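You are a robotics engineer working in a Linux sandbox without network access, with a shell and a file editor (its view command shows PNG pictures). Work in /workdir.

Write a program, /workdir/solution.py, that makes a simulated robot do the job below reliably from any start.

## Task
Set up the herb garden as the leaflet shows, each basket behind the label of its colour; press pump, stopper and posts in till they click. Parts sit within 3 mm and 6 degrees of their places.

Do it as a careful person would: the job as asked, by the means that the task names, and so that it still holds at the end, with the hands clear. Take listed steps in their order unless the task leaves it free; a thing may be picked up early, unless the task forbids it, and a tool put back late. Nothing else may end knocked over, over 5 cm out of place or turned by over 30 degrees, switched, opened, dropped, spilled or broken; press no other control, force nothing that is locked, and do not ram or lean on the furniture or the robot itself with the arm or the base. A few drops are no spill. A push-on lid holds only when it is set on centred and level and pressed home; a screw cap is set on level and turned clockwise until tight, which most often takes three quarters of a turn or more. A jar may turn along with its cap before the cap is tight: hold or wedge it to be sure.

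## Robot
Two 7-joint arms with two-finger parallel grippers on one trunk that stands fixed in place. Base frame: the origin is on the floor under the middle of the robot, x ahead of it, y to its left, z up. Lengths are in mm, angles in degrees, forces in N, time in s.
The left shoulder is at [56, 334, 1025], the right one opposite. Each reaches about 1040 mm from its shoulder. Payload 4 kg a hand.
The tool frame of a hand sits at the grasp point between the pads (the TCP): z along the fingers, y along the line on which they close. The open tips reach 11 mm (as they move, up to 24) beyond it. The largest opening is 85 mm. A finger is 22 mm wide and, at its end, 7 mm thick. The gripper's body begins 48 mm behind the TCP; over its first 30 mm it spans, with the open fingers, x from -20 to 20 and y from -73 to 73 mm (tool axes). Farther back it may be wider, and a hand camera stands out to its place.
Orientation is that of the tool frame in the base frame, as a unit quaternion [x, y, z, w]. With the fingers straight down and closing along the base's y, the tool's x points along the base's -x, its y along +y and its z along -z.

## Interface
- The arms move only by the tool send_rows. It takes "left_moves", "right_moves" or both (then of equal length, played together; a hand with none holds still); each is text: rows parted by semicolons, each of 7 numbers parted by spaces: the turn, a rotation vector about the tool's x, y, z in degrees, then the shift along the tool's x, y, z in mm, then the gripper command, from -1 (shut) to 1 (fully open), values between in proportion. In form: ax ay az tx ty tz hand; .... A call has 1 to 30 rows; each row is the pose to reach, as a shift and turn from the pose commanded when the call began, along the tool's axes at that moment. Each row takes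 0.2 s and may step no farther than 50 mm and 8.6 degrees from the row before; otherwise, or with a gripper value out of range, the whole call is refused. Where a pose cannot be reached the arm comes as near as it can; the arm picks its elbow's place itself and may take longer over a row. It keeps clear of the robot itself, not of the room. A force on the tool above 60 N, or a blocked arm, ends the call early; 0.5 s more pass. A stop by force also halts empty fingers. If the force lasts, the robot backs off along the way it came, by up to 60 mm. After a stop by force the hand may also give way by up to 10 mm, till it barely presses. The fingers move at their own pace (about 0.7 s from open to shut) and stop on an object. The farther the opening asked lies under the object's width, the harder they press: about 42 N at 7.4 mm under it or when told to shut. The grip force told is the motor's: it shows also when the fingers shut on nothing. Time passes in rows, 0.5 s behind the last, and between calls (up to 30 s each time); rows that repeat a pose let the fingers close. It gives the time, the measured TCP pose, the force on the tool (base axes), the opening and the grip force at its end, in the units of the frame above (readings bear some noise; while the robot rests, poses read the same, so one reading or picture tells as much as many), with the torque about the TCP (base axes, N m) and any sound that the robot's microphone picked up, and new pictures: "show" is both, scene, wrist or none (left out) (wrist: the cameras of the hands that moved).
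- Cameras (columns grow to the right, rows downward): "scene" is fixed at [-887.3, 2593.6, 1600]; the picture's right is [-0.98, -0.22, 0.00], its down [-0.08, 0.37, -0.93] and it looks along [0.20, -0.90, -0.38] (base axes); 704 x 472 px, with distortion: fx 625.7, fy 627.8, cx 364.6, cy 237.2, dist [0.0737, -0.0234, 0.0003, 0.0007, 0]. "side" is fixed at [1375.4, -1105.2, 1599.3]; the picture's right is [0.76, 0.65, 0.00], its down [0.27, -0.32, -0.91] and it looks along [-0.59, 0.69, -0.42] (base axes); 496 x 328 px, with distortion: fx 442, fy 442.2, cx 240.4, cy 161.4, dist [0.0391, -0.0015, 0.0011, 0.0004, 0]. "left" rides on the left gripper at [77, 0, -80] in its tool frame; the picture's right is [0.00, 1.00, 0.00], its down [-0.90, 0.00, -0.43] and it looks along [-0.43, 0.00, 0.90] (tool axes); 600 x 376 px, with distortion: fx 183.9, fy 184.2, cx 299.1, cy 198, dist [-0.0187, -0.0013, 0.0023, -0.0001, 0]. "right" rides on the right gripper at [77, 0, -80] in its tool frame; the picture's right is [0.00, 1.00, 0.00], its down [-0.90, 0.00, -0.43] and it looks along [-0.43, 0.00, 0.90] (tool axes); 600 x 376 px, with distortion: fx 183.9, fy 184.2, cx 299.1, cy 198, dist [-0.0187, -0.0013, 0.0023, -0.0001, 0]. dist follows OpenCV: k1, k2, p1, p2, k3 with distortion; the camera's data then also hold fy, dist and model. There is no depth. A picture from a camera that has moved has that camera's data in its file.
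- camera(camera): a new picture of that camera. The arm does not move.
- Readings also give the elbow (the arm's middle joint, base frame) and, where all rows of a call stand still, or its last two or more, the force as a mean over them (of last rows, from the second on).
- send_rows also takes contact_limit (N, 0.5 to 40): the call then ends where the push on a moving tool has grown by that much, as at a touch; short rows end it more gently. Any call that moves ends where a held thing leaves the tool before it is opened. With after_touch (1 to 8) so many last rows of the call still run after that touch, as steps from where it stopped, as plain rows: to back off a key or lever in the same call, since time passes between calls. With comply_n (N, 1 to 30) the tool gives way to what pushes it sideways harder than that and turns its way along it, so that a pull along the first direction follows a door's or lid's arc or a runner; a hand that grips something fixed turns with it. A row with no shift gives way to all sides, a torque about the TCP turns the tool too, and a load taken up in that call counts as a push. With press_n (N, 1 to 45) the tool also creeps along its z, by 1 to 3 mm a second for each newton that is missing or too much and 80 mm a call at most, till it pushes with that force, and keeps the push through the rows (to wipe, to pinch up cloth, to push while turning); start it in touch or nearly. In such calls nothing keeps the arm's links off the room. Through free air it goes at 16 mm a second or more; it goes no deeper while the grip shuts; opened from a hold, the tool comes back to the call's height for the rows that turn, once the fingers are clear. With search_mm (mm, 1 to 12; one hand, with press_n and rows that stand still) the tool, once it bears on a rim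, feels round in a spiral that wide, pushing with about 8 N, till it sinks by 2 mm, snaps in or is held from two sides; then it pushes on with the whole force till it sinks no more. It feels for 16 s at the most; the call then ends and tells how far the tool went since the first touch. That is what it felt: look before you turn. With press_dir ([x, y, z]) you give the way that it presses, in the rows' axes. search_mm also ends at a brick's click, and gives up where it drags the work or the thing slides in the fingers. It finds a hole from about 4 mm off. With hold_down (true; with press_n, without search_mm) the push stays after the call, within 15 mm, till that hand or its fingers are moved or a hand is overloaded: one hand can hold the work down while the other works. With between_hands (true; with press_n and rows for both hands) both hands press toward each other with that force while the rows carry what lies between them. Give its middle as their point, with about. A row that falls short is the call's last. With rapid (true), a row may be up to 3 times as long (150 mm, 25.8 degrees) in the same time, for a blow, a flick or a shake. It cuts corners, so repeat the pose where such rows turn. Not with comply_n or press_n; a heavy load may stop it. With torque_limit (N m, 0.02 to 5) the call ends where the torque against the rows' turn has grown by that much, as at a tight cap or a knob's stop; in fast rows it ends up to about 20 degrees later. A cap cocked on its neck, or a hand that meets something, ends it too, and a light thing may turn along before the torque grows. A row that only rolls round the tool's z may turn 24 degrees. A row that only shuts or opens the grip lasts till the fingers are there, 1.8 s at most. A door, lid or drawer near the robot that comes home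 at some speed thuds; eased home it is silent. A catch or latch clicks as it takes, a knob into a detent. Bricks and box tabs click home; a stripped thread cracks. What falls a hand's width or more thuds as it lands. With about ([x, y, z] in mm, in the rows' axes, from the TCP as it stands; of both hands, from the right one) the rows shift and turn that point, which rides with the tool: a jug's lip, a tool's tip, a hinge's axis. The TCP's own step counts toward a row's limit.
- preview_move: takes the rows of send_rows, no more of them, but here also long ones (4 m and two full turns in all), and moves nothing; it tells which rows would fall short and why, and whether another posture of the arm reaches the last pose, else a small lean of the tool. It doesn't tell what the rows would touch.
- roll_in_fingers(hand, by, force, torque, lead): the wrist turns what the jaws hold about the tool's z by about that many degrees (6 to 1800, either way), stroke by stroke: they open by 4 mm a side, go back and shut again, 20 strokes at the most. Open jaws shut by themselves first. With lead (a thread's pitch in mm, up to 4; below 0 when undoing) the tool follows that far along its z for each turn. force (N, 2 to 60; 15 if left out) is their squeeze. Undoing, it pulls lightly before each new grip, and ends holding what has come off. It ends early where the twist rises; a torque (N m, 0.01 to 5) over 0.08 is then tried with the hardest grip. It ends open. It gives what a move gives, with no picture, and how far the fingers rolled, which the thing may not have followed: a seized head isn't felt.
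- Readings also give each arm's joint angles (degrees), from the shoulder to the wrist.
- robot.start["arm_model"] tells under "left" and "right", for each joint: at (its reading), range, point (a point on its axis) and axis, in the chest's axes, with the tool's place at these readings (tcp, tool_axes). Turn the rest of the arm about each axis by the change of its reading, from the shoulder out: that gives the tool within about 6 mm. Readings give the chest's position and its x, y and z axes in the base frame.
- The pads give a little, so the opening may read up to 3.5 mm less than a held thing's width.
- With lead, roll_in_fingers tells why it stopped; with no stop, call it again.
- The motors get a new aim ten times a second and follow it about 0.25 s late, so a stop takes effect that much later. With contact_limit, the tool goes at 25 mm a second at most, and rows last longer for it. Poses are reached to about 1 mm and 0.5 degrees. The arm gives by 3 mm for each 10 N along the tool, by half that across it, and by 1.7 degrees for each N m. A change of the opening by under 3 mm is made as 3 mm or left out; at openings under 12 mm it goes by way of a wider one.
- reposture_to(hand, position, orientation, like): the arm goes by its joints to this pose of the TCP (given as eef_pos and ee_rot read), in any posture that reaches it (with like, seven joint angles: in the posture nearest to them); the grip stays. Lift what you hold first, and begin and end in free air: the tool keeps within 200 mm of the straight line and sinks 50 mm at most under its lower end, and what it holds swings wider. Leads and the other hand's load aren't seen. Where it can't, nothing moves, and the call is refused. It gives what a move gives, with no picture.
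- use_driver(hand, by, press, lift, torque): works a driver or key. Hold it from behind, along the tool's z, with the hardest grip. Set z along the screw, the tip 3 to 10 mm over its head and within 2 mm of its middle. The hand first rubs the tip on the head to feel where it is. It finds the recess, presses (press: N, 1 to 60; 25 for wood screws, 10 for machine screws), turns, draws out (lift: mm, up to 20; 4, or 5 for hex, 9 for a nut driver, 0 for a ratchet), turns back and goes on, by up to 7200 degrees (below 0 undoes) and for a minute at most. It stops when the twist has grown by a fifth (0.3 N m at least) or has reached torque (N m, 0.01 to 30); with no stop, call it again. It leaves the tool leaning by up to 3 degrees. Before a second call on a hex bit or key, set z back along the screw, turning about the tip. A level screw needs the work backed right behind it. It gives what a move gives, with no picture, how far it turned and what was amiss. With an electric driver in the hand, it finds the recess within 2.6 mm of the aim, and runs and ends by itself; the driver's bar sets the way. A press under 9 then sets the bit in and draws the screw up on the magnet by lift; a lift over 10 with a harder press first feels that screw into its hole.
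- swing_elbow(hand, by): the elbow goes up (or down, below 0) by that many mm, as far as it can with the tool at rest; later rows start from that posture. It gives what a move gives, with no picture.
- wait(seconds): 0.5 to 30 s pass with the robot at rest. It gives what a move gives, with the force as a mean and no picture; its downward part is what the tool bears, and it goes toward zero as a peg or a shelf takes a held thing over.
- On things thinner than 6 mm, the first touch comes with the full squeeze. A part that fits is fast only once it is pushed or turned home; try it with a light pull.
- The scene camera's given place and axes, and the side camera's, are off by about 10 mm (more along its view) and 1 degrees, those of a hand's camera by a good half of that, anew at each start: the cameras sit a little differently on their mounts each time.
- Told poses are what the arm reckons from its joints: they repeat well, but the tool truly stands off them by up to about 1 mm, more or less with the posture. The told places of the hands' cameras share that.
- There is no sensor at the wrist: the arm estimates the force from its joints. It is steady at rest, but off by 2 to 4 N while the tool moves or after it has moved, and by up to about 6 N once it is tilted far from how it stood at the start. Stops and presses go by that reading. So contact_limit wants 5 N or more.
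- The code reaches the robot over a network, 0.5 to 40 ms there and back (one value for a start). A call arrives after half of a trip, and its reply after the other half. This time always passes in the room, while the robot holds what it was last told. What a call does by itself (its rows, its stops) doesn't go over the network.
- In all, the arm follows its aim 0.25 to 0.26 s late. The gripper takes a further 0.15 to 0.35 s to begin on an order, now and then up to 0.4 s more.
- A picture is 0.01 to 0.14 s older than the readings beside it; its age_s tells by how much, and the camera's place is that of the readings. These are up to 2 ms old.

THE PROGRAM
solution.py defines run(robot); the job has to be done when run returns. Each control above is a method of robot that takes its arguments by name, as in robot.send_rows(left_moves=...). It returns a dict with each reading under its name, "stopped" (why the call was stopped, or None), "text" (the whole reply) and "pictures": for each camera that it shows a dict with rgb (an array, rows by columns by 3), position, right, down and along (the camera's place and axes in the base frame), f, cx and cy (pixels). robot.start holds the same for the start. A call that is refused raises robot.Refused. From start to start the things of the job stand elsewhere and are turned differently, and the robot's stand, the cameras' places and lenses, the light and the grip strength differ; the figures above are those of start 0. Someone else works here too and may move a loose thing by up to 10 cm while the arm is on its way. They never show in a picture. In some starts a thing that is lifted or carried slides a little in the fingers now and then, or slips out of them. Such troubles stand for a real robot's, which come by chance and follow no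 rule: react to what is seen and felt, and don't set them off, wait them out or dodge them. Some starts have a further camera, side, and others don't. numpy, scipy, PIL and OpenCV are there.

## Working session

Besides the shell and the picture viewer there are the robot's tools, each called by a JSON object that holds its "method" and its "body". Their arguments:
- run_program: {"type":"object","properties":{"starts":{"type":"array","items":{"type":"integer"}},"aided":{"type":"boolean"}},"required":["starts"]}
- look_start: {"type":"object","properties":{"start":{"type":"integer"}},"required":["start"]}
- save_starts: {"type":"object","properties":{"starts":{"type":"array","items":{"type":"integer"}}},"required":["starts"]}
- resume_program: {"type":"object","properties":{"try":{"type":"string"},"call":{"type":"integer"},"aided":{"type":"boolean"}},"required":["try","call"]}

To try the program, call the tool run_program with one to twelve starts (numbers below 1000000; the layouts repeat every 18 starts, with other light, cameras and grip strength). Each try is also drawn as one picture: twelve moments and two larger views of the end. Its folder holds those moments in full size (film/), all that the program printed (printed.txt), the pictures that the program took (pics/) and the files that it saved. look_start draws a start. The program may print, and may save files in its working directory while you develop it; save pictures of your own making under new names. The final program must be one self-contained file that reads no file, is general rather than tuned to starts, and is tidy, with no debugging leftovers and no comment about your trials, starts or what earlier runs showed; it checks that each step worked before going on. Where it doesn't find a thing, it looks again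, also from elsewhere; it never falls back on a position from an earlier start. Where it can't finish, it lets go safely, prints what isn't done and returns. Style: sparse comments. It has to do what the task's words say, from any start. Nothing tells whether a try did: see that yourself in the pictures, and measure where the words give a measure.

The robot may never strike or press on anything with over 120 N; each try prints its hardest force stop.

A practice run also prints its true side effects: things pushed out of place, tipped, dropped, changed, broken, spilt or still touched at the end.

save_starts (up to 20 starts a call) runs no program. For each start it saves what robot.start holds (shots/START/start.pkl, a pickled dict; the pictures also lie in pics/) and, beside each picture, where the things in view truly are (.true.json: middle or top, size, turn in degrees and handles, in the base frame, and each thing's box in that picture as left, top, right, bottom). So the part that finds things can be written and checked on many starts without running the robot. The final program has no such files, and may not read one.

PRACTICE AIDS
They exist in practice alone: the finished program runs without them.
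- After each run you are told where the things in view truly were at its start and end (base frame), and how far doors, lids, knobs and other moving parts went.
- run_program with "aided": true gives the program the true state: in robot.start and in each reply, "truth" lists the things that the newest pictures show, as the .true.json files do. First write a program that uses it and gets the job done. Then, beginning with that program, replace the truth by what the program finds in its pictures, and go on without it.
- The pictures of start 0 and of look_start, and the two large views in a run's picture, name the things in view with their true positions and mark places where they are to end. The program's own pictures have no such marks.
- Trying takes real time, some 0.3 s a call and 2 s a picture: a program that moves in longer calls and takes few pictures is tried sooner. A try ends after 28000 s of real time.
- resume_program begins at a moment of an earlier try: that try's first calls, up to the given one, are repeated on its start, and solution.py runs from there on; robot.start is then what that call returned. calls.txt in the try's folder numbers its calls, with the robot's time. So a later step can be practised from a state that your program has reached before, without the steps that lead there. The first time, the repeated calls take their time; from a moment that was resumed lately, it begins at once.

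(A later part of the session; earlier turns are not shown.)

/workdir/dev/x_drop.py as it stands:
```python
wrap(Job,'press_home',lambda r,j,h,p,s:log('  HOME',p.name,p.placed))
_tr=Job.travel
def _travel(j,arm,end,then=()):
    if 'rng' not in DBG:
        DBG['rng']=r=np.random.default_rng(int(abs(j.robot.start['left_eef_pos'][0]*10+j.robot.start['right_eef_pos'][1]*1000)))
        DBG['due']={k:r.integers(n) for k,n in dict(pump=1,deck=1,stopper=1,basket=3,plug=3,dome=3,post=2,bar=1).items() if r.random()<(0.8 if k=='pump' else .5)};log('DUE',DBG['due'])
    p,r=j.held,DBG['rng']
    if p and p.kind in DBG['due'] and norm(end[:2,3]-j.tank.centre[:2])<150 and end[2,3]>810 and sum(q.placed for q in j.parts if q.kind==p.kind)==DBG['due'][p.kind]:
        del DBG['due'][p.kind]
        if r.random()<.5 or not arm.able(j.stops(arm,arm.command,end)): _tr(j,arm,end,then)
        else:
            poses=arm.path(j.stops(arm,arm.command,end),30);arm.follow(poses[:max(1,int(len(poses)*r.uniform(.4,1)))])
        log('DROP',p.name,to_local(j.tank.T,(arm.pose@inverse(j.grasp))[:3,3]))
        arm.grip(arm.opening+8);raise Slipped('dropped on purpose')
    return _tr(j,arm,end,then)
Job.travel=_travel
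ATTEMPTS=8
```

{"method": "run_program", "body": {"starts": [100,101,102,103,104,105], "aided": true}}

```text
start 100: the program ran to its end; ended at 630 s after 488 calls; force stops 0; side effects: none; picture: runs/038_start100/film.png
truly, at the start (base frame, mm): grow deck middle [740.0, 315.0, 746.0], turned -90.0 degrees; basil basket middle [765.0, -225.0, 756.0], turned -90.0 degrees; peat plug middle [822.0, -150.0, 743.0], turned 25.0 degrees; clear dome middle [581.0, 100.0, 747.0], turned -62.0 degrees; thyme basket middle [765.0, -297.0, 756.0], turned -90.0 degrees; peat plug middle [654.0, -195.0, 755.0], turned -177.0 degrees; clear dome middle [595.0, -245.0, 747.0], turned -90.0 degrees; dill basket middle [765.0, -153.0, 756.0], turned -90.0 degrees; peat plug middle [613.0, -413.0, 743.0], turned 168.0 degrees; clear dome middle [595.0, -325.0, 747.0], turned -90.0 degrees; light bar middle [570.0, 305.0, 740.0], turned -90.0 degrees; water pump middle [648.0, 324.0, 745.0], turned 175.0 degrees; filler stopper middle [654.0, 371.0, 743.0], turned -177.0 degrees; lamp post middle [760.0, -363.0, 801.0], turned -90.0 degrees; lamp post middle [685.0, -363.0, 801.0], turned -90.0 degrees; garden board middle [670.0, 35.0, 735.0], turned -90.0 degrees
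truly, at the end (base frame, mm): grow deck middle [755.0, 34.0, 804.0], turned -90.0 degrees; basil basket middle [765.0, -225.0, 756.0], turned -90.0 degrees; peat plug middle [822.0, -150.0, 743.0], turned 25.0 degrees; clear dome middle [581.0, 100.0, 747.0], turned -62.0 degrees; thyme basket middle [765.0, -297.0, 756.0], turned -90.0 degrees; peat plug middle [654.0, -195.0, 755.0], turned -177.0 degrees; clear dome middle [595.0, -245.0, 747.0], turned -90.0 degrees; dill basket middle [765.0, -153.0, 756.0], turned -90.0 degrees; peat plug middle [613.0, -413.0, 743.0], turned 168.0 degrees; clear dome middle [595.0, -325.0, 747.0], turned -90.0 degrees; light bar middle [570.0, 305.0, 740.0], turned -90.0 degrees; water pump middle [777.0, 35.0, 756.0], turned 90.0 degrees; filler stopper middle [781.0, -27.0, 806.0], turned 134.0 degrees; lamp post middle [760.0, -363.0, 801.0], turned -90.0 degrees; lamp post middle [685.0, -363.0, 801.0], turned -90.0 degrees
75 pump: dropped on purpose
177 deck: dropped on purpose
277 stopper: dropped on purpose
330 stopper: no stopper can be reached
382 stopper: no stopper can be reached
434 stopper: no stopper can be reached
488 Not done: stopper, green basket, purple basket, yellow basket, plug, plug, plug, dome, dome, dome, post, post, bar

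start 101: the program ran to its end; ended at 435 s after 300 calls; force stops 0; side effects: none; picture: runs/038_start101/film.png
truly, at the start (base frame, mm): grow deck middle [737.0, 197.0, 746.0], turned -92.0 degrees; basil basket middle [765.0, -325.0, 756.0], turned -90.0 degrees; peat plug middle [652.0, -284.0, 755.0], turned 50.0 degrees; clear dome middle [519.0, -159.0, 743.0], turned -70.0 degrees; thyme basket middle [765.0, -397.0, 756.0], turned -90.0 degrees; peat plug middle [850.0, -296.0, 743.0], turned -118.0 degrees; clear dome middle [634.0, -505.0, 744.0], turned -170.0 degrees; dill basket middle [765.0, -253.0, 756.0], turned -90.0 degrees; peat plug middle [705.0, -426.0, 755.0], turned -116.0 degrees; clear dome middle [723.0, -523.0, 735.0], turned 38.0 degrees; light bar middle [570.0, 205.0, 740.0], turned -90.0 degrees; water pump middle [632.0, 304.0, 745.0], turned -139.0 degrees; filler stopper middle [555.0, 37.0, 743.0], turned 49.0 degrees; lamp post middle [760.0, -463.0, 801.0], turned -90.0 degrees; lamp post middle [685.0, -463.0, 801.0], turned -90.0 degrees; garden board middle [670.0, -65.0, 735.0], turned -90.0 degrees
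truly, at the end (base frame, mm): grow deck middle [745.0, 196.0, 746.0], turned -92.0 degrees; basil basket middle [765.0, -325.0, 756.0], turned -90.0 degrees; peat plug middle [652.0, -284.0, 755.0], turned 50.0 degrees; clear dome middle [519.0, -159.0, 743.0], turned -70.0 degrees; thyme basket middle [765.0, -397.0, 756.0], turned -90.0 degrees; peat plug middle [850.0, -296.0, 743.0], turned -118.0 degrees; clear dome middle [634.0, -505.0, 744.0], turned -169.0 degrees; dill basket middle [765.0, -253.0, 756.0], turned -90.0 degrees; peat plug middle [705.0, -426.0, 755.0], turned -116.0 degrees; clear dome middle [723.0, -523.0, 735.0], turned 38.0 degrees; light bar middle [570.0, 205.0, 740.0], turned -90.0 degrees; water pump middle [741.0, 0.0, 755.0], turned -53.0 degrees; filler stopper middle [555.0, 37.0, 743.0], turned 49.0 degrees; lamp post middle [760.0, -463.0, 801.0], turned -90.0 degrees; lamp post middle [685.0, -463.0, 801.0], turned -90.0 degrees
73 pump: it has left the fingers
171 pump: dropped on purpose
245 pump: it has left the fingers
300 Not done: pump, deck, stopper, green basket, purple basket, yellow basket, plug, plug, plug, dome, dome, dome, post, pos

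start 102: the program ran to its end; ended at 855 s after 603 calls; force stops 0; side effects: none; picture: runs/038_start102/film.png
truly, at the start (base frame, mm): grow deck middle [765.0, 284.0, 746.0], turned -117.0 degrees; basil basket middle [765.0, -325.0, 756.0], turned -90.0 degrees; peat plug middle [846.0, -218.0, 743.0], turned -127.0 degrees; clear dome middle [543.0, -423.0, 747.0], turned -83.0 degrees; thyme basket middle [765.0, -397.0, 756.0], turned -90.0 degrees; peat plug middle [660.0, -288.0, 755.0], turned 180.0 degrees; clear dome middle [581.0, -341.0, 747.0], turned 81.0 degrees; dill basket middle [765.0, -253.0, 756.0], turned -90.0 degrees; peat plug middle [699.0, -423.0, 755.0], turned -45.0 degrees; clear dome middle [695.0, -531.0, 735.0], turned 2.0 degrees; light bar middle [539.0, 242.0, 740.0], turned 81.0 degrees; water pump middle [577.0, -108.0, 745.0], turned 15.0 degrees; filler stopper middle [639.0, 122.0, 743.0], turned 12.0 degrees; lamp post middle [760.0, -463.0, 801.0], turned -90.0 degrees; lamp post middle [685.0, -463.0, 801.0], turned -90.0 degrees; garden board middle [670.0, -65.0, 735.0], turned -90.0 degrees
truly, at the end (base frame, mm): grow deck middle [759.0, 16.0, 811.0], turned -96.0 degrees; basil basket middle [765.0, -325.0, 756.0], turned -90.0 degrees; peat plug middle [846.0, -218.0, 743.0], turned -127.0 degrees; clear dome middle [543.0, -423.0, 747.0], turned -83.0 degrees; thyme basket middle [765.0, -397.0, 756.0], turned -90.0 degrees; peat plug middle [660.0, -288.0, 755.0], turned 180.0 degrees; clear dome middle [581.0, -341.0, 747.0], turned 81.0 degrees; dill basket middle [765.0, -253.0, 756.0], turned -90.0 degrees; peat plug middle [699.0, -423.0, 755.0], turned -45.0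 degrees; clear dome middle [695.0, -531.0, 735.0], turned 2.0 degrees; light bar middle [539.0, 242.0, 740.0], turned 81.0 degrees; water pump middle [777.0, -65.0, 756.0], turned -90.0 degrees; filler stopper middle [639.0, 122.0, 743.0], turned 12.0 degrees; lamp post middle [760.0, -463.0, 801.0], turned -90.0 degrees; lamp post middle [685.0, -463.0, 801.0], turned -90.0 degrees
74 pump: dropped on purpose
234 deck: dropped on purpose
289 deck: the tank is not to be seen
341 deck: the tank is not to be seen
393 deck: the tank is not to be seen
445 deck: the tank is not to be seen
497 deck: the tank is not to be seen
549 deck: the tank is not to be seen
601 deck: the tank is not to be seen
603 Not done: deck, stopper, green basket, purple basket, yellow basket, plug, plug, plug, dome, dome, dome, post, post, bar

start 103: the program ran to its end; ended at 728 s after 538 calls; force stops 0; side effects: none; picture: runs/038_start103/film.png
truly, at the start (base frame, mm): grow deck middle [740.0, 415.0, 746.0], turned -90.0 degrees; basil basket middle [765.0, -125.0, 756.0], turned -90.0 degrees; peat plug middle [859.0, -45.0, 743.0], turned 57.0 degrees; clear dome middle [567.0, 120.0, 747.0], turned -137.0 degrees; thyme basket middle [765.0, -197.0, 756.0], turned -90.0 degrees; peat plug middle [703.0, -105.0, 755.0], turned -66.0 degrees; clear dome middle [620.0, -142.0, 747.0], turned 148.0 degrees; dill basket middle [765.0, -53.0, 756.0], turned -90.0 degrees; peat plug middle [673.0, -319.0, 730.0], turned 1.0 degrees; clear dome middle [576.0, -236.0, 747.0], turned -34.0 degrees; light bar middle [566.0, 494.0, 740.0], turned 95.0 degrees; water pump middle [634.0, 367.0, 745.0], turned -85.0 degrees; filler stopper middle [590.0, 292.0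, 743.0], turned -60.0 degrees; lamp post middle [760.0, -263.0, 801.0], turned -90.0 degrees; lamp post middle [685.0, -263.0, 801.0], turned -90.0 degrees; garden board middle [670.0, 135.0, 735.0], turned -90.0 degrees
truly, at the end (base frame, mm): grow deck middle [754.0, 135.0, 804.0], turned -90.0 degrees; basil basket middle [765.0, -125.0, 756.0], turned -90.0 degrees; peat plug middle [859.0, -45.0, 743.0], turned 57.0 degrees; clear dome middle [567.0, 120.0, 747.0], turned -137.0 degrees; thyme basket middle [765.0, -197.0, 756.0], turned -90.0 degrees; peat plug middle [703.0, -105.0, 755.0], turned -66.0 degrees; clear dome middle [620.0, -142.0, 747.0], turned 148.0 degrees; dill basket middle [765.0, -53.0, 756.0], turned -90.0 degrees; peat plug middle [673.0, -319.0, 730.0], turned 1.0 degrees; clear dome middle [576.0, -236.0, 747.0], turned -34.0 degrees; light bar middle [566.0, 494.0, 740.0], turned 95.0 degrees; water pump middle [777.0, 135.0, 756.0], turned 91.0 degrees; filler stopper middle [590.0, 292.0, 743.0], turned -60.0 degrees; lamp post middle [760.0, -263.0, 801.0], turned -90.0 degrees; lamp post middle [685.0, -263.0, 801.0], turned -90.0 degrees
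76 pump: dropped on purpose
171 deck: dropped on purpose
224 deck: the tank is not to be seen
276 deck: the tank is not to be seen
328 deck: the tank is not to be seen
380 deck: the tank is not to be seen
432 deck: the tank is not to be seen
484 deck: the tank is not to be seen
536 deck: the tank is not to be seen
538 Not done: deck, stopper, green basket, purple basket, yellow basket, plug, plug, plug, dome, dome, dome, post, post, bar

start 104: the program ran to its end; ended at 314 s after 236 calls; force stops 0; side effects: none; picture: runs/038_start104/film.png
truly, at the start (base frame, mm): grow deck middle [754.0, 439.0, 746.0], turned -11.0 degrees; basil basket middle [765.0, -175.0, 756.0], turned -90.0 degrees; peat plug middle [715.0, -142.0, 755.0], turned -74.0 degrees; clear dome middle [554.0, -200.0, 747.0], turned 7.0 degrees; thyme basket middle [765.0, -247.0, 756.0], turned -90.0 degrees; peat plug middle [855.0, -24.0, 743.0], turned 49.0 degrees; clear dome middle [722.0, -375.0, 735.0], turned -102.0 degrees; dill basket middle [765.0, -103.0, 756.0], turned -90.0 degrees; peat plug middle [635.0, -290.0, 755.0], turned -167.0 degrees; clear dome middle [632.0, -196.0, 747.0], turned 11.0 degrees; light bar middle [570.0, 355.0, 740.0], turned -90.0 degrees; water pump middle [566.0, 171.0, 745.0], turned -90.0 degrees; filler stopper middle [629.0, 328.0, 743.0], turned -161.0 degrees; lamp post middle [760.0, -313.0, 801.0], turned -90.0 degrees; lamp post middle [685.0, -313.0, 801.0], turned -90.0 degrees
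truly, at the end (base frame, mm): grow deck middle [754.0, 439.0, 746.0], turned -11.0 degrees; basil basket middle [765.0, -175.0, 756.0], turned -90.0 degrees; peat plug middle [715.0, -142.0, 755.0], turned -74.0 degrees; clear dome middle [554.0, -200.0, 747.0], turned 7.0 degrees; thyme basket middle [765.0, -247.0, 756.0], turned -90.0 degrees; peat plug middle [855.0, -24.0, 743.0], turned 49.0 degrees; clear dome middle [722.0, -375.0, 735.0], turned -102.0 degrees; dill basket middle [765.0, -103.0, 756.0], turned -90.0 degrees; peat plug middle [635.0, -290.0, 755.0], turned -167.0 degrees; clear dome middle [632.0, -196.0, 747.0], turned 11.0 degrees; light bar middle [570.0, 355.0, 740.0], turned -90.0 degrees; water pump middle [731.0, 64.0, 751.0], turned 35.0 degrees; filler stopper middle [629.0, 328.0, 743.0], turned -161.0 degrees; lamp post middle [760.0, -313.0, 801.0], turned -90.0 degrees; lamp post middle [685.0, -313.0, 801.0], turned -90.0 degrees
75 pump: dropped on purpose
130 pump: no pump can be reached
182 pump: no pump can be reached
234 pump: no pump can be reached
236 Not done: pump, deck, stopper, green basket, purple basket, yellow basket, plug, plug, plug, dome, dome, dome, post, pos

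start 105: the program ran to its end; ended at 1817 s after 1363 calls; force stops 0; side effects: none; picture: runs/038_start105/film.png
truly, at the start (base frame, mm): grow deck middle [742.0, 314.0, 746.0], turned -90.0 degrees; basil basket middle [765.0, -325.0, 756.0], turned -90.0 degrees; peat plug middle [646.0, -215.0, 755.0], turned -63.0 degrees; clear dome middle [575.0, 13.0, 747.0], turned 137.0 degrees; thyme basket middle [765.0, -397.0, 756.0], turned -90.0 degrees; peat plug middle [706.0, -283.0, 755.0], turned 63.0 degrees; clear dome middle [577.0, -459.0, 747.0], turned 158.0 degrees; dill basket middle [765.0, -253.0, 756.0], turned -90.0 degrees; peat plug middle [703.0, -428.0, 755.0], turned 66.0 degrees; clear dome middle [759.0, -518.0, 741.0], turned -37.0 degrees; light bar middle [570.0, 205.0, 740.0], turned -90.0 degrees; water pump middle [581.0, -73.0, 745.0], turned 130.0 degrees; filler stopper middle [640.0, 110.0, 743.0], turned 14.0 degrees; lamp post middle [760.0, -463.0, 801.0], turned -90.0 degrees; lamp post middle [685.0, -463.0, 801.0], turned -90.0 degrees
truly, at the end (base frame, mm): grow deck middle [754.0, -66.0, 804.0], turned -90.0 degrees; basil basket middle [741.0, -1.0, 789.0], turned -62.0 degrees; peat plug middle [742.0, -1.0, 793.0], turned -48.0 degrees; clear dome middle [741.0, -1.0, 819.0], turned 140.0 degrees; thyme basket middle [740.0, -65.0, 789.0], turned -45.0 degrees; peat plug middle [739.0, -65.0, 792.0], turned 79.0 degrees; clear dome middle [740.0, -65.0, 819.0], turned -125.0 degrees; dill basket middle [741.0, -129.0, 789.0], turned -106.0 degrees; peat plug middle [741.0, -128.0, 792.0], turned 156.0 degrees; clear dome middle [742.0, -128.0, 819.0], turned -11.0 degrees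; light bar middle [620.0, 65.0, 740.0], turned -90.0 degrees; water pump middle [777.0, -65.0, 756.0], turned 90.0 degrees; filler stopper middle [783.0, -130.0, 807.0], turned 18.0 degrees; lamp post middle [754.0, -184.0, 848.0], turned -60.0 degrees; lamp post middle [754.0, 54.0, 848.0], turned -61.0 degrees
98 pump: it has left the fingers
226 deck: it has left the fingers
330 stopper: dropped on purpose
428 stopper: it has left the fingers
592 basket: dropped on purpose
830 dome: it has left the fingers
937 dome: dropped on purpose
1016 post: dropped on purpose
1149 bar: dropped on purpose
1205 bar: no bar can be reached
1257 bar: no bar can be reached
1309 bar: no bar can be reached
1363 Not done: bar
```

```bash
cd /workdir
for s in 100 101 104 105; do echo == $s; grep -v "bear\|reposture\|preview\|grip " runs/038_start$s/log.txt | cut -c1-165 | { if [ $s = 105 ]; then grep -A3 "DROP\|!!" | grep -v "^--"; else tail -n +2; fi; }; done
```

```text
== 100
[56 p16 191s] stock [] [] steps left 15 {'left': (array([-2.5,  0.1, -8.5,  0.3,  0.4, -0. ]), array([0.9, 0.9, 0.9]), np.False_), 'right': (array([-3.2, -0.1, -5.1,
[64 p18 246s] INSPECT pump left [648.  324.5 744.3] err[-0.   0.5 -0.7] tilt 90/90 yaw -5.1/175 pump 0.73/164
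[69 p19 258s]    down left -0.0 xy [-0.2 -0.6] load [ 0.9 -0.6 -0.7] w 49.1 
[71 p19 263s]   picked c27 tilt50 tw-116 d664 last w 40.2/40.0 f 36.7 [-42  91 -74  50  29  80  99] pump 0.71/88
[73 p19 272s] DROP pump [-56.2 151.5 119.7]
[75 p19 275s] !! pump: dropped on purpose
[129 p35 367s] stock [] [] steps left 15 
[137 p37 392s] INSPECT pump left [623.7 299.5 749.4] err[ 0.7  0.5 -0.6] tilt 0/0 yaw -41.3/138 pump 0.72/194
[142 p38 401s]    down left -0.3 xy [0.2 0.2] load [-1.6 -0.3  2. ] w 48.8 
[144 p38 406s]   picked c14 tilt19 tw61 d511 last w 40.2/40.0 f 38.1 [ 18  48   9  95  23  30 -80] pump 0.76/91
[147 p39 416s]   inhand [0.1 0.  0. ] [ 0.1 -0.6  0.1] 0.73  TRUE[-0.   0.9 -0.9] tilt 0/0
[147 p39 416s]   over tilt20 tw25 d682 [ 22  64 -12  41  22  59 -34] tank 0.67/287 err[0.8 0.6 0.6] tilt 0/0 yaw -90.1/-90
[150 p39 427s]    down left 7.9 xy [ 1.  -0.3] load [0.  0.5 0.9] w 40.2 STOP
[152 p39 432s]    down left 4.5 xy [ 0.9 -0.3] load [-0.5 -0.3  4.6] w 40.2 
[156 p39 443s]    stop None heard snap
[157 p39 447s]    eased True [-1.6 -0.3  2. ] [777.2  35.3 772.8]
[166 p41 460s] INSPECT deck left [740.5 315.4 745.8] err[ 0.5  0.4 -0.2] tilt 0/0 yaw -90.1/-90 deck 0.57/1096
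[171 p42 467s]    down left -0.1 xy [ 0.2 -0.1] load [-1.8 -0.3 -1.1] w 69.8 
[173 p42 472s]   picked c9 tilt30 tw1 d556 last w 49.9/50.0 f 39.5 [ -2  55  -7  84  26  13 -24] deck 0.71/298
[175 p42 478s] DROP deck [ -6.1 121.5 100.4]
[177 p42 480s] !! deck: dropped on purpose
[230 p58 572s] stock [] [] steps left 14 
[238 p60 598s] INSPECT deck left [753.3 157.4 811. ] err[ 0.3  0.4 -0. ] tilt 0/0 yaw -90.1/-90 deck 0.64/1067
[243 p61 604s]    down left -0.8 xy [-0.3 -0.3] load [-0.4  0.5  1.6] w 69.8 
[245 p61 610s]   picked c9 tilt29 tw17 d600 last w 49.9/50.0 f 38.4 [  8  54 -18  72  44  32 -48] deck 0.74/298
[248 p62 615s]   inhand [ 0.1 -0.2  0.1] [-0.   0.4  0.4] 0.56  TRUE[ 0.6 -0.1 -0.7] tilt 0/0
[248 p62 616s]   over tilt29 tw28 d649 [ 21  58 -17  57  40  44 -50] tank 0.73/55 err[1.  0.3 0.3] tilt 0/0 yaw -89.9/-90
[250 p62 621s]    down left 3.7 xy [ 0.  -0.9] load [-1.8  0.1  4.7] w 49.9 
[260 p64 637s]   CONFIRM deck True [ 0.6 -0.8 -0.4] mis 1.4 deck 0.65/976 err[ 0.5  0.7 -0.2] tilt 0/0 yaw -89.8/-90
[266 p66 646s] INSPECT stopper left [654.7 371.7 742. ] err[ 0.7  0.7 -1. ] tilt 0/0 stopper 0.75/180
[271 p67 652s]    down left -0.5 xy [-0.1 -0. ] load [-1.  -0.3  0.4] w 34.3 
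[273 p67 657s]   picked c12 tilt30 tw-4 d440 last w 14.8/14.0 f 42.7 [ -5  46   2 109  44  -6 -39] stopper 0.83/96
[275 p67 668s] DROP stopper [ 31.7 -64.9  87.3]
[277 p67 675s] !! stopper: dropped on purpose
[330 p83 756s] stock [] [] steps left 13 
[330 p83 756s] !! stopper: no stopper can be reached
[382 p99 840s] stock [] [] steps left 13 
[382 p99 840s] !! stopper: no stopper can be reached
[434 p115 926s] stock [] [] steps left 13 
[434 p115 926s] !! stopper: no stopper can be reached
[486 p131 1007s] stock [] [] steps left 13 
[488 p131 1021s] !! Not done: stopper, green basket, purple basket, yellow basket, plug, plug, plug, dome, dome, dome, post, post, bar
[488 p131 1021s] end cpu 134 rss 442
== 101
[56 p16 203s] stock [] [] steps left 15 {'left': (array([-4.8,  3.3,  6.4, -0.6,  0.1,  0. ]), array([0.9, 0.9, 0.9]), np.False_), 'right': (array([-3.7, -1.2,  2.7,
[64 p18 241s] INSPECT pump left [631.  303.8 744.2] err[-1.  -0.2 -0.8] tilt 90/90 yaw 41.4/-139 pump 0.65/187
[69 p19 264s]    down left -0.5 xy [-0.  -0.4] load [-0.6  1.6  2.6] w 54.4 
[71 p19 269s]   picked c30 tilt-20 tw125 d505 STAGE w 39.9/40.0 f 41.9 [ -8  49  -3  95 -32  28 -97] pump 0.70/128
[73 p19 273s]    stop stopped in row 6 (left hand): the held thing left the tool; the commanded pose is now the measured one heard None
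[73 p19 273s] !! pump: it has left the fingers
[126 p35 356s] stock [] [] steps left 15 
[134 p37 393s] INSPECT pump left [626.9 275.8 743.9] err[-1.1 -0.2 -1.1] tilt 90/90 yaw 28.2/-152 pump 0.68/187
[139 p38 417s]    down left -0.3 xy [-0.3  0.3] load [-1.3  0.7  0.7] w 48.7 
[141 p38 421s]   picked c33 tilt-30 tw108 d501 STAGE w 39.9/40.0 f 44.1 [-22  53 -18  96 -33  27 -79] pump 0.67/132
[145 p39 439s]   inhand [-0.6 -0.  -0.5] [-0.   0.2  0.1] 0.61  TRUE[ 1.1  0.7 -0.4] tilt 0/0
[145 p39 439s]   over tilt59 tw33 d631 [ 85  80  51  66 -46   1 -16]
[148 p39 448s]    down left 1.9 xy [ 0.1 -0.1] load [-0.1  1.   3.6] w 39.9 
[160 p41 469s] INSPECT pump right [ 580.7 -364.   749.2] err[-0.3  1.  -0.8] tilt 0/0 yaw 61.7/60 pump 0.72/183
[165 p42 478s]    down left -0.0 xy [-0.   0.6] load [0.5 0.2 0.2] w 60.5 
[167 p42 482s]   picked c13 tilt19 tw-30 d432 last w 39.9/40.0 f 43.1 [ 10  42  12 111  14  11 -45] pump 0.69/105
[169 p42 491s] DROP pump [23.8 -0.5 78.2]
[171 p42 494s] !! pump: dropped on purpose
[228 p58 587s] stock [] ['OFF pump [737.3   5.2 763.9] 11'] steps left 15 
[236 p60 613s] INSPECT deck left [736.4 197.4 745.9] err[-0.6  0.4 -0.1] tilt 0/0 yaw -92.0/-92 deck 0.55/1072
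[241 p61 620s]    down left -0.1 xy [-0.3  0.2] load [-0.1 -0.1  0.2] w 70.3 
[243 p61 624s]   picked c8 tilt9 tw9 d669 STAGE w 50.0/50.0 f 43.7 [12 64  2 52  0 54 -9] deck 0.51/420
[245 p61 627s]    stop stopped in row 4 (left hand): the held thing left the tool; the commanded pose is now the measured one heard None
[245 p61 627s] !! pump: it has left the fingers
[298 p77 706s] stock [] ['OFF pump [737.6   5.2 763.6] 11'] steps left 15 
[300 p77 721s] !! Not done: pump, deck, stopper, green basket, purple basket, yellow basket, plug, plug, plug, dome, dome, dome, post, post, bar
[300 p77 721s] end cpu 106 rss 436
== 104
[56 p16 203s] stock [] [] steps left 15 {'left': (array([-1. , -3.3, -6.5,  0.4, -0.1,  0.2]), array([0.9, 0.9, 1. ]), np.False_), 'right': (array([-2.6,  2.8,  7.3,
[62 p18 238s] INSPECT pump right [565.  171.1 744.4] err[-1.   0.1 -0.6] tilt 90/90 yaw -269.2/-90 pump 0.69/182
[68 p19 252s]    down left 0.0 xy [ 0.1 -0.1] load [ 1.4  0.  -0.3] w 60.5 
[70 p19 258s]   picked c23 tilt-49 tw117 d567 last w 40.1/40.0 f 39.2 [78 66 27 81 57 27 60] pump 0.68/148
[73 p19 272s] DROP pump [-29.   14.2 114.3]
[75 p19 275s] !! pump: dropped on purpose
[130 p35 366s] stock [] [] steps left 15 
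[130 p35 366s] !! pump: no pump can be reached
[182 p51 450s] stock [] [] steps left 15 
[182 p51 450s] !! pump: no pump can be reached
[234 p67 528s] stock [] [] steps left 15 
[234 p67 528s] !! pump: no pump can be reached
[236 p67 538s] !! Not done: pump, deck, stopper, green basket, purple basket, yellow basket, plug, plug, plug, dome, dome, dome, post, post, bar
[236 p67 538s] end cpu 73 rss 416
== 105
[98 p23 324s] !! pump: it has left the fingers
[158 p39 415s] stock [] [] steps left 15 
[164 p41 446s] INSPECT pump right [ 611.5 -330.3  744.6] err[ 0.5 -0.3 -0.4] tilt 90/90 yaw -135.4/46 pump 0.72/179
[169 p42 468s]    down left -0.4 xy [-0.  -0.1] load [-0.4  0.8  0.7] w 60.5 
[226 p50 597s] !! deck: it has left the fingers
[281 p66 679s] stock [] [] steps left 14 
[289 p68 704s] INSPECT deck left [743.2 308.6 745.3] err[ 0.2  0.6 -0.7] tilt 0/0 yaw -90.7/-91 deck 0.60/1095
[294 p69 711s]    down left -0.2 xy [-0.2  0.5] load [-0.2  0.5  0.8] w 70.4 
[328 p75 779s] DROP stopper [-43.9  58.5 119.4]
[330 p75 782s] !! stopper: dropped on purpose
[385 p91 862s] stock [] [] steps left 13 
[393 p93 918s] INSPECT stopper left [540.3  65.  743.4] err[-0.7  1.   0.4] tilt 118/118 stopper 0.69/210
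[398 p94 959s]    down left -0.4 xy [0.4 0.1] load [ 1.2 -0.1  0.4] w 36.9 
[428 p99 1089s] !! stopper: it has left the fingers
[485 p115 1168s] stock [] [] steps left 13 
[491 p117 1189s] INSPECT stopper right [ 581.4 -103.4  742.7] err[ 0.4 -0.4 -0.3] tilt 0/0 stopper 0.81/179
[496 p118 1197s]    down left 0.1 xy [0.3 0.4] load [-1.3  0.7  1.4] w 33.5 
[590 p134 1389s] DROP yellow basket [ -7.7 -92.7 100.7]
[592 p134 1391s] !! basket: dropped on purpose
[647 p150 1466s] stock [] [] steps left 10 
[653 p152 1485s] INSPECT yellow basket right [ 747.  -157.7  825.7] err[ 1.  -0.7  0.7] tilt 0/0 basket 0.68/422
[658 p153 1492s]    down left -0.6 xy [ 0.4 -0.3] load [-0.5 -0.2 -0.7] w 57.4 
[830 p183 1865s] !! dome: it has left the fingers
[885 p199 1940s] stock [] [] steps left 5 
[891 p201 1964s] INSPECT dome right [ 579.3 -460.3  746.5] err[ 0.3 -0.3 -0.5] tilt 0/0 dome 0.76/184
[896 p202 1973s]    down left -0.2 xy [-0.  0.] load [-0.6  2.3  1.2] w 64.8 
[935 p208 2073s] DROP dome [-13.4 -64.3  99.3]
[937 p208 2078s] !! dome: dropped on purpose
[992 p224 2158s] stock [] [] steps left 4 
[998 p226 2180s]   CONFIRM dome True [1.2 0.9 0.6] mis 1.7 dome 0.91/192 err[ 0.9 -0.8  0.2] tilt 1/0
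[1004 p228 2191s] INSPECT post right [ 685.8 -463.5  801.6] err[ 0.8 -0.5  0.6] tilt 0/0 post 0.63/317
[1014 p229 2215s] DROP post [  0.5 118.9  78.6]
[1016 p229 2218s] !! post: dropped on purpose
[1070 p245 2291s] stock [] [] steps left 3 
[1078 p247 2315s] INSPECT post left [754.   54.5 848.5] err[-0.   0.5 -0.5] tilt 0/0 post 0.56/326
[1083 p248 2322s]    down left 0.2 xy [0.6 0.2] load [-1.7  0.1  0.6] w 35.3 
[1147 p258 2467s] DROP bar [-88.8 130.6 220.1]
[1148 p258 2469s]    stop None heard thud
[1149 p258 2470s] !! bar: dropped on purpose
[1205 p274 2541s] stock [] [] steps left 1 
[1205 p274 2546s] !! bar: no bar can be reached
[1257 p290 2622s] stock [] [] steps left 1 
[1257 p290 2627s] !! bar: no bar can be reached
[1309 p306 2703s] stock [] [] steps left 1 
[1309 p306 2708s] !! bar: no bar can be reached
[1361 p322 2786s] stock [] [] steps left 1 
[1363 p322 2799s] !! Not done: bar
[1363 p322 2799s] end cpu 407 rss 587
```

```bash
cd /workdir && wc -l dev/src/*
```

```text
  202 dev/src/10_geometry.py
   89 dev/src/20_parts.py
   56 dev/src/30_hand.py
  168 dev/src/40_view.py
   71 dev/src/45_calibrate.py
   98 dev/src/50_fit.py
  173 dev/src/55_find.py
  227 dev/src/60_plan.py
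  179 dev/src/70_arm.py
  492 dev/src/80_job.py
 1755 total
```

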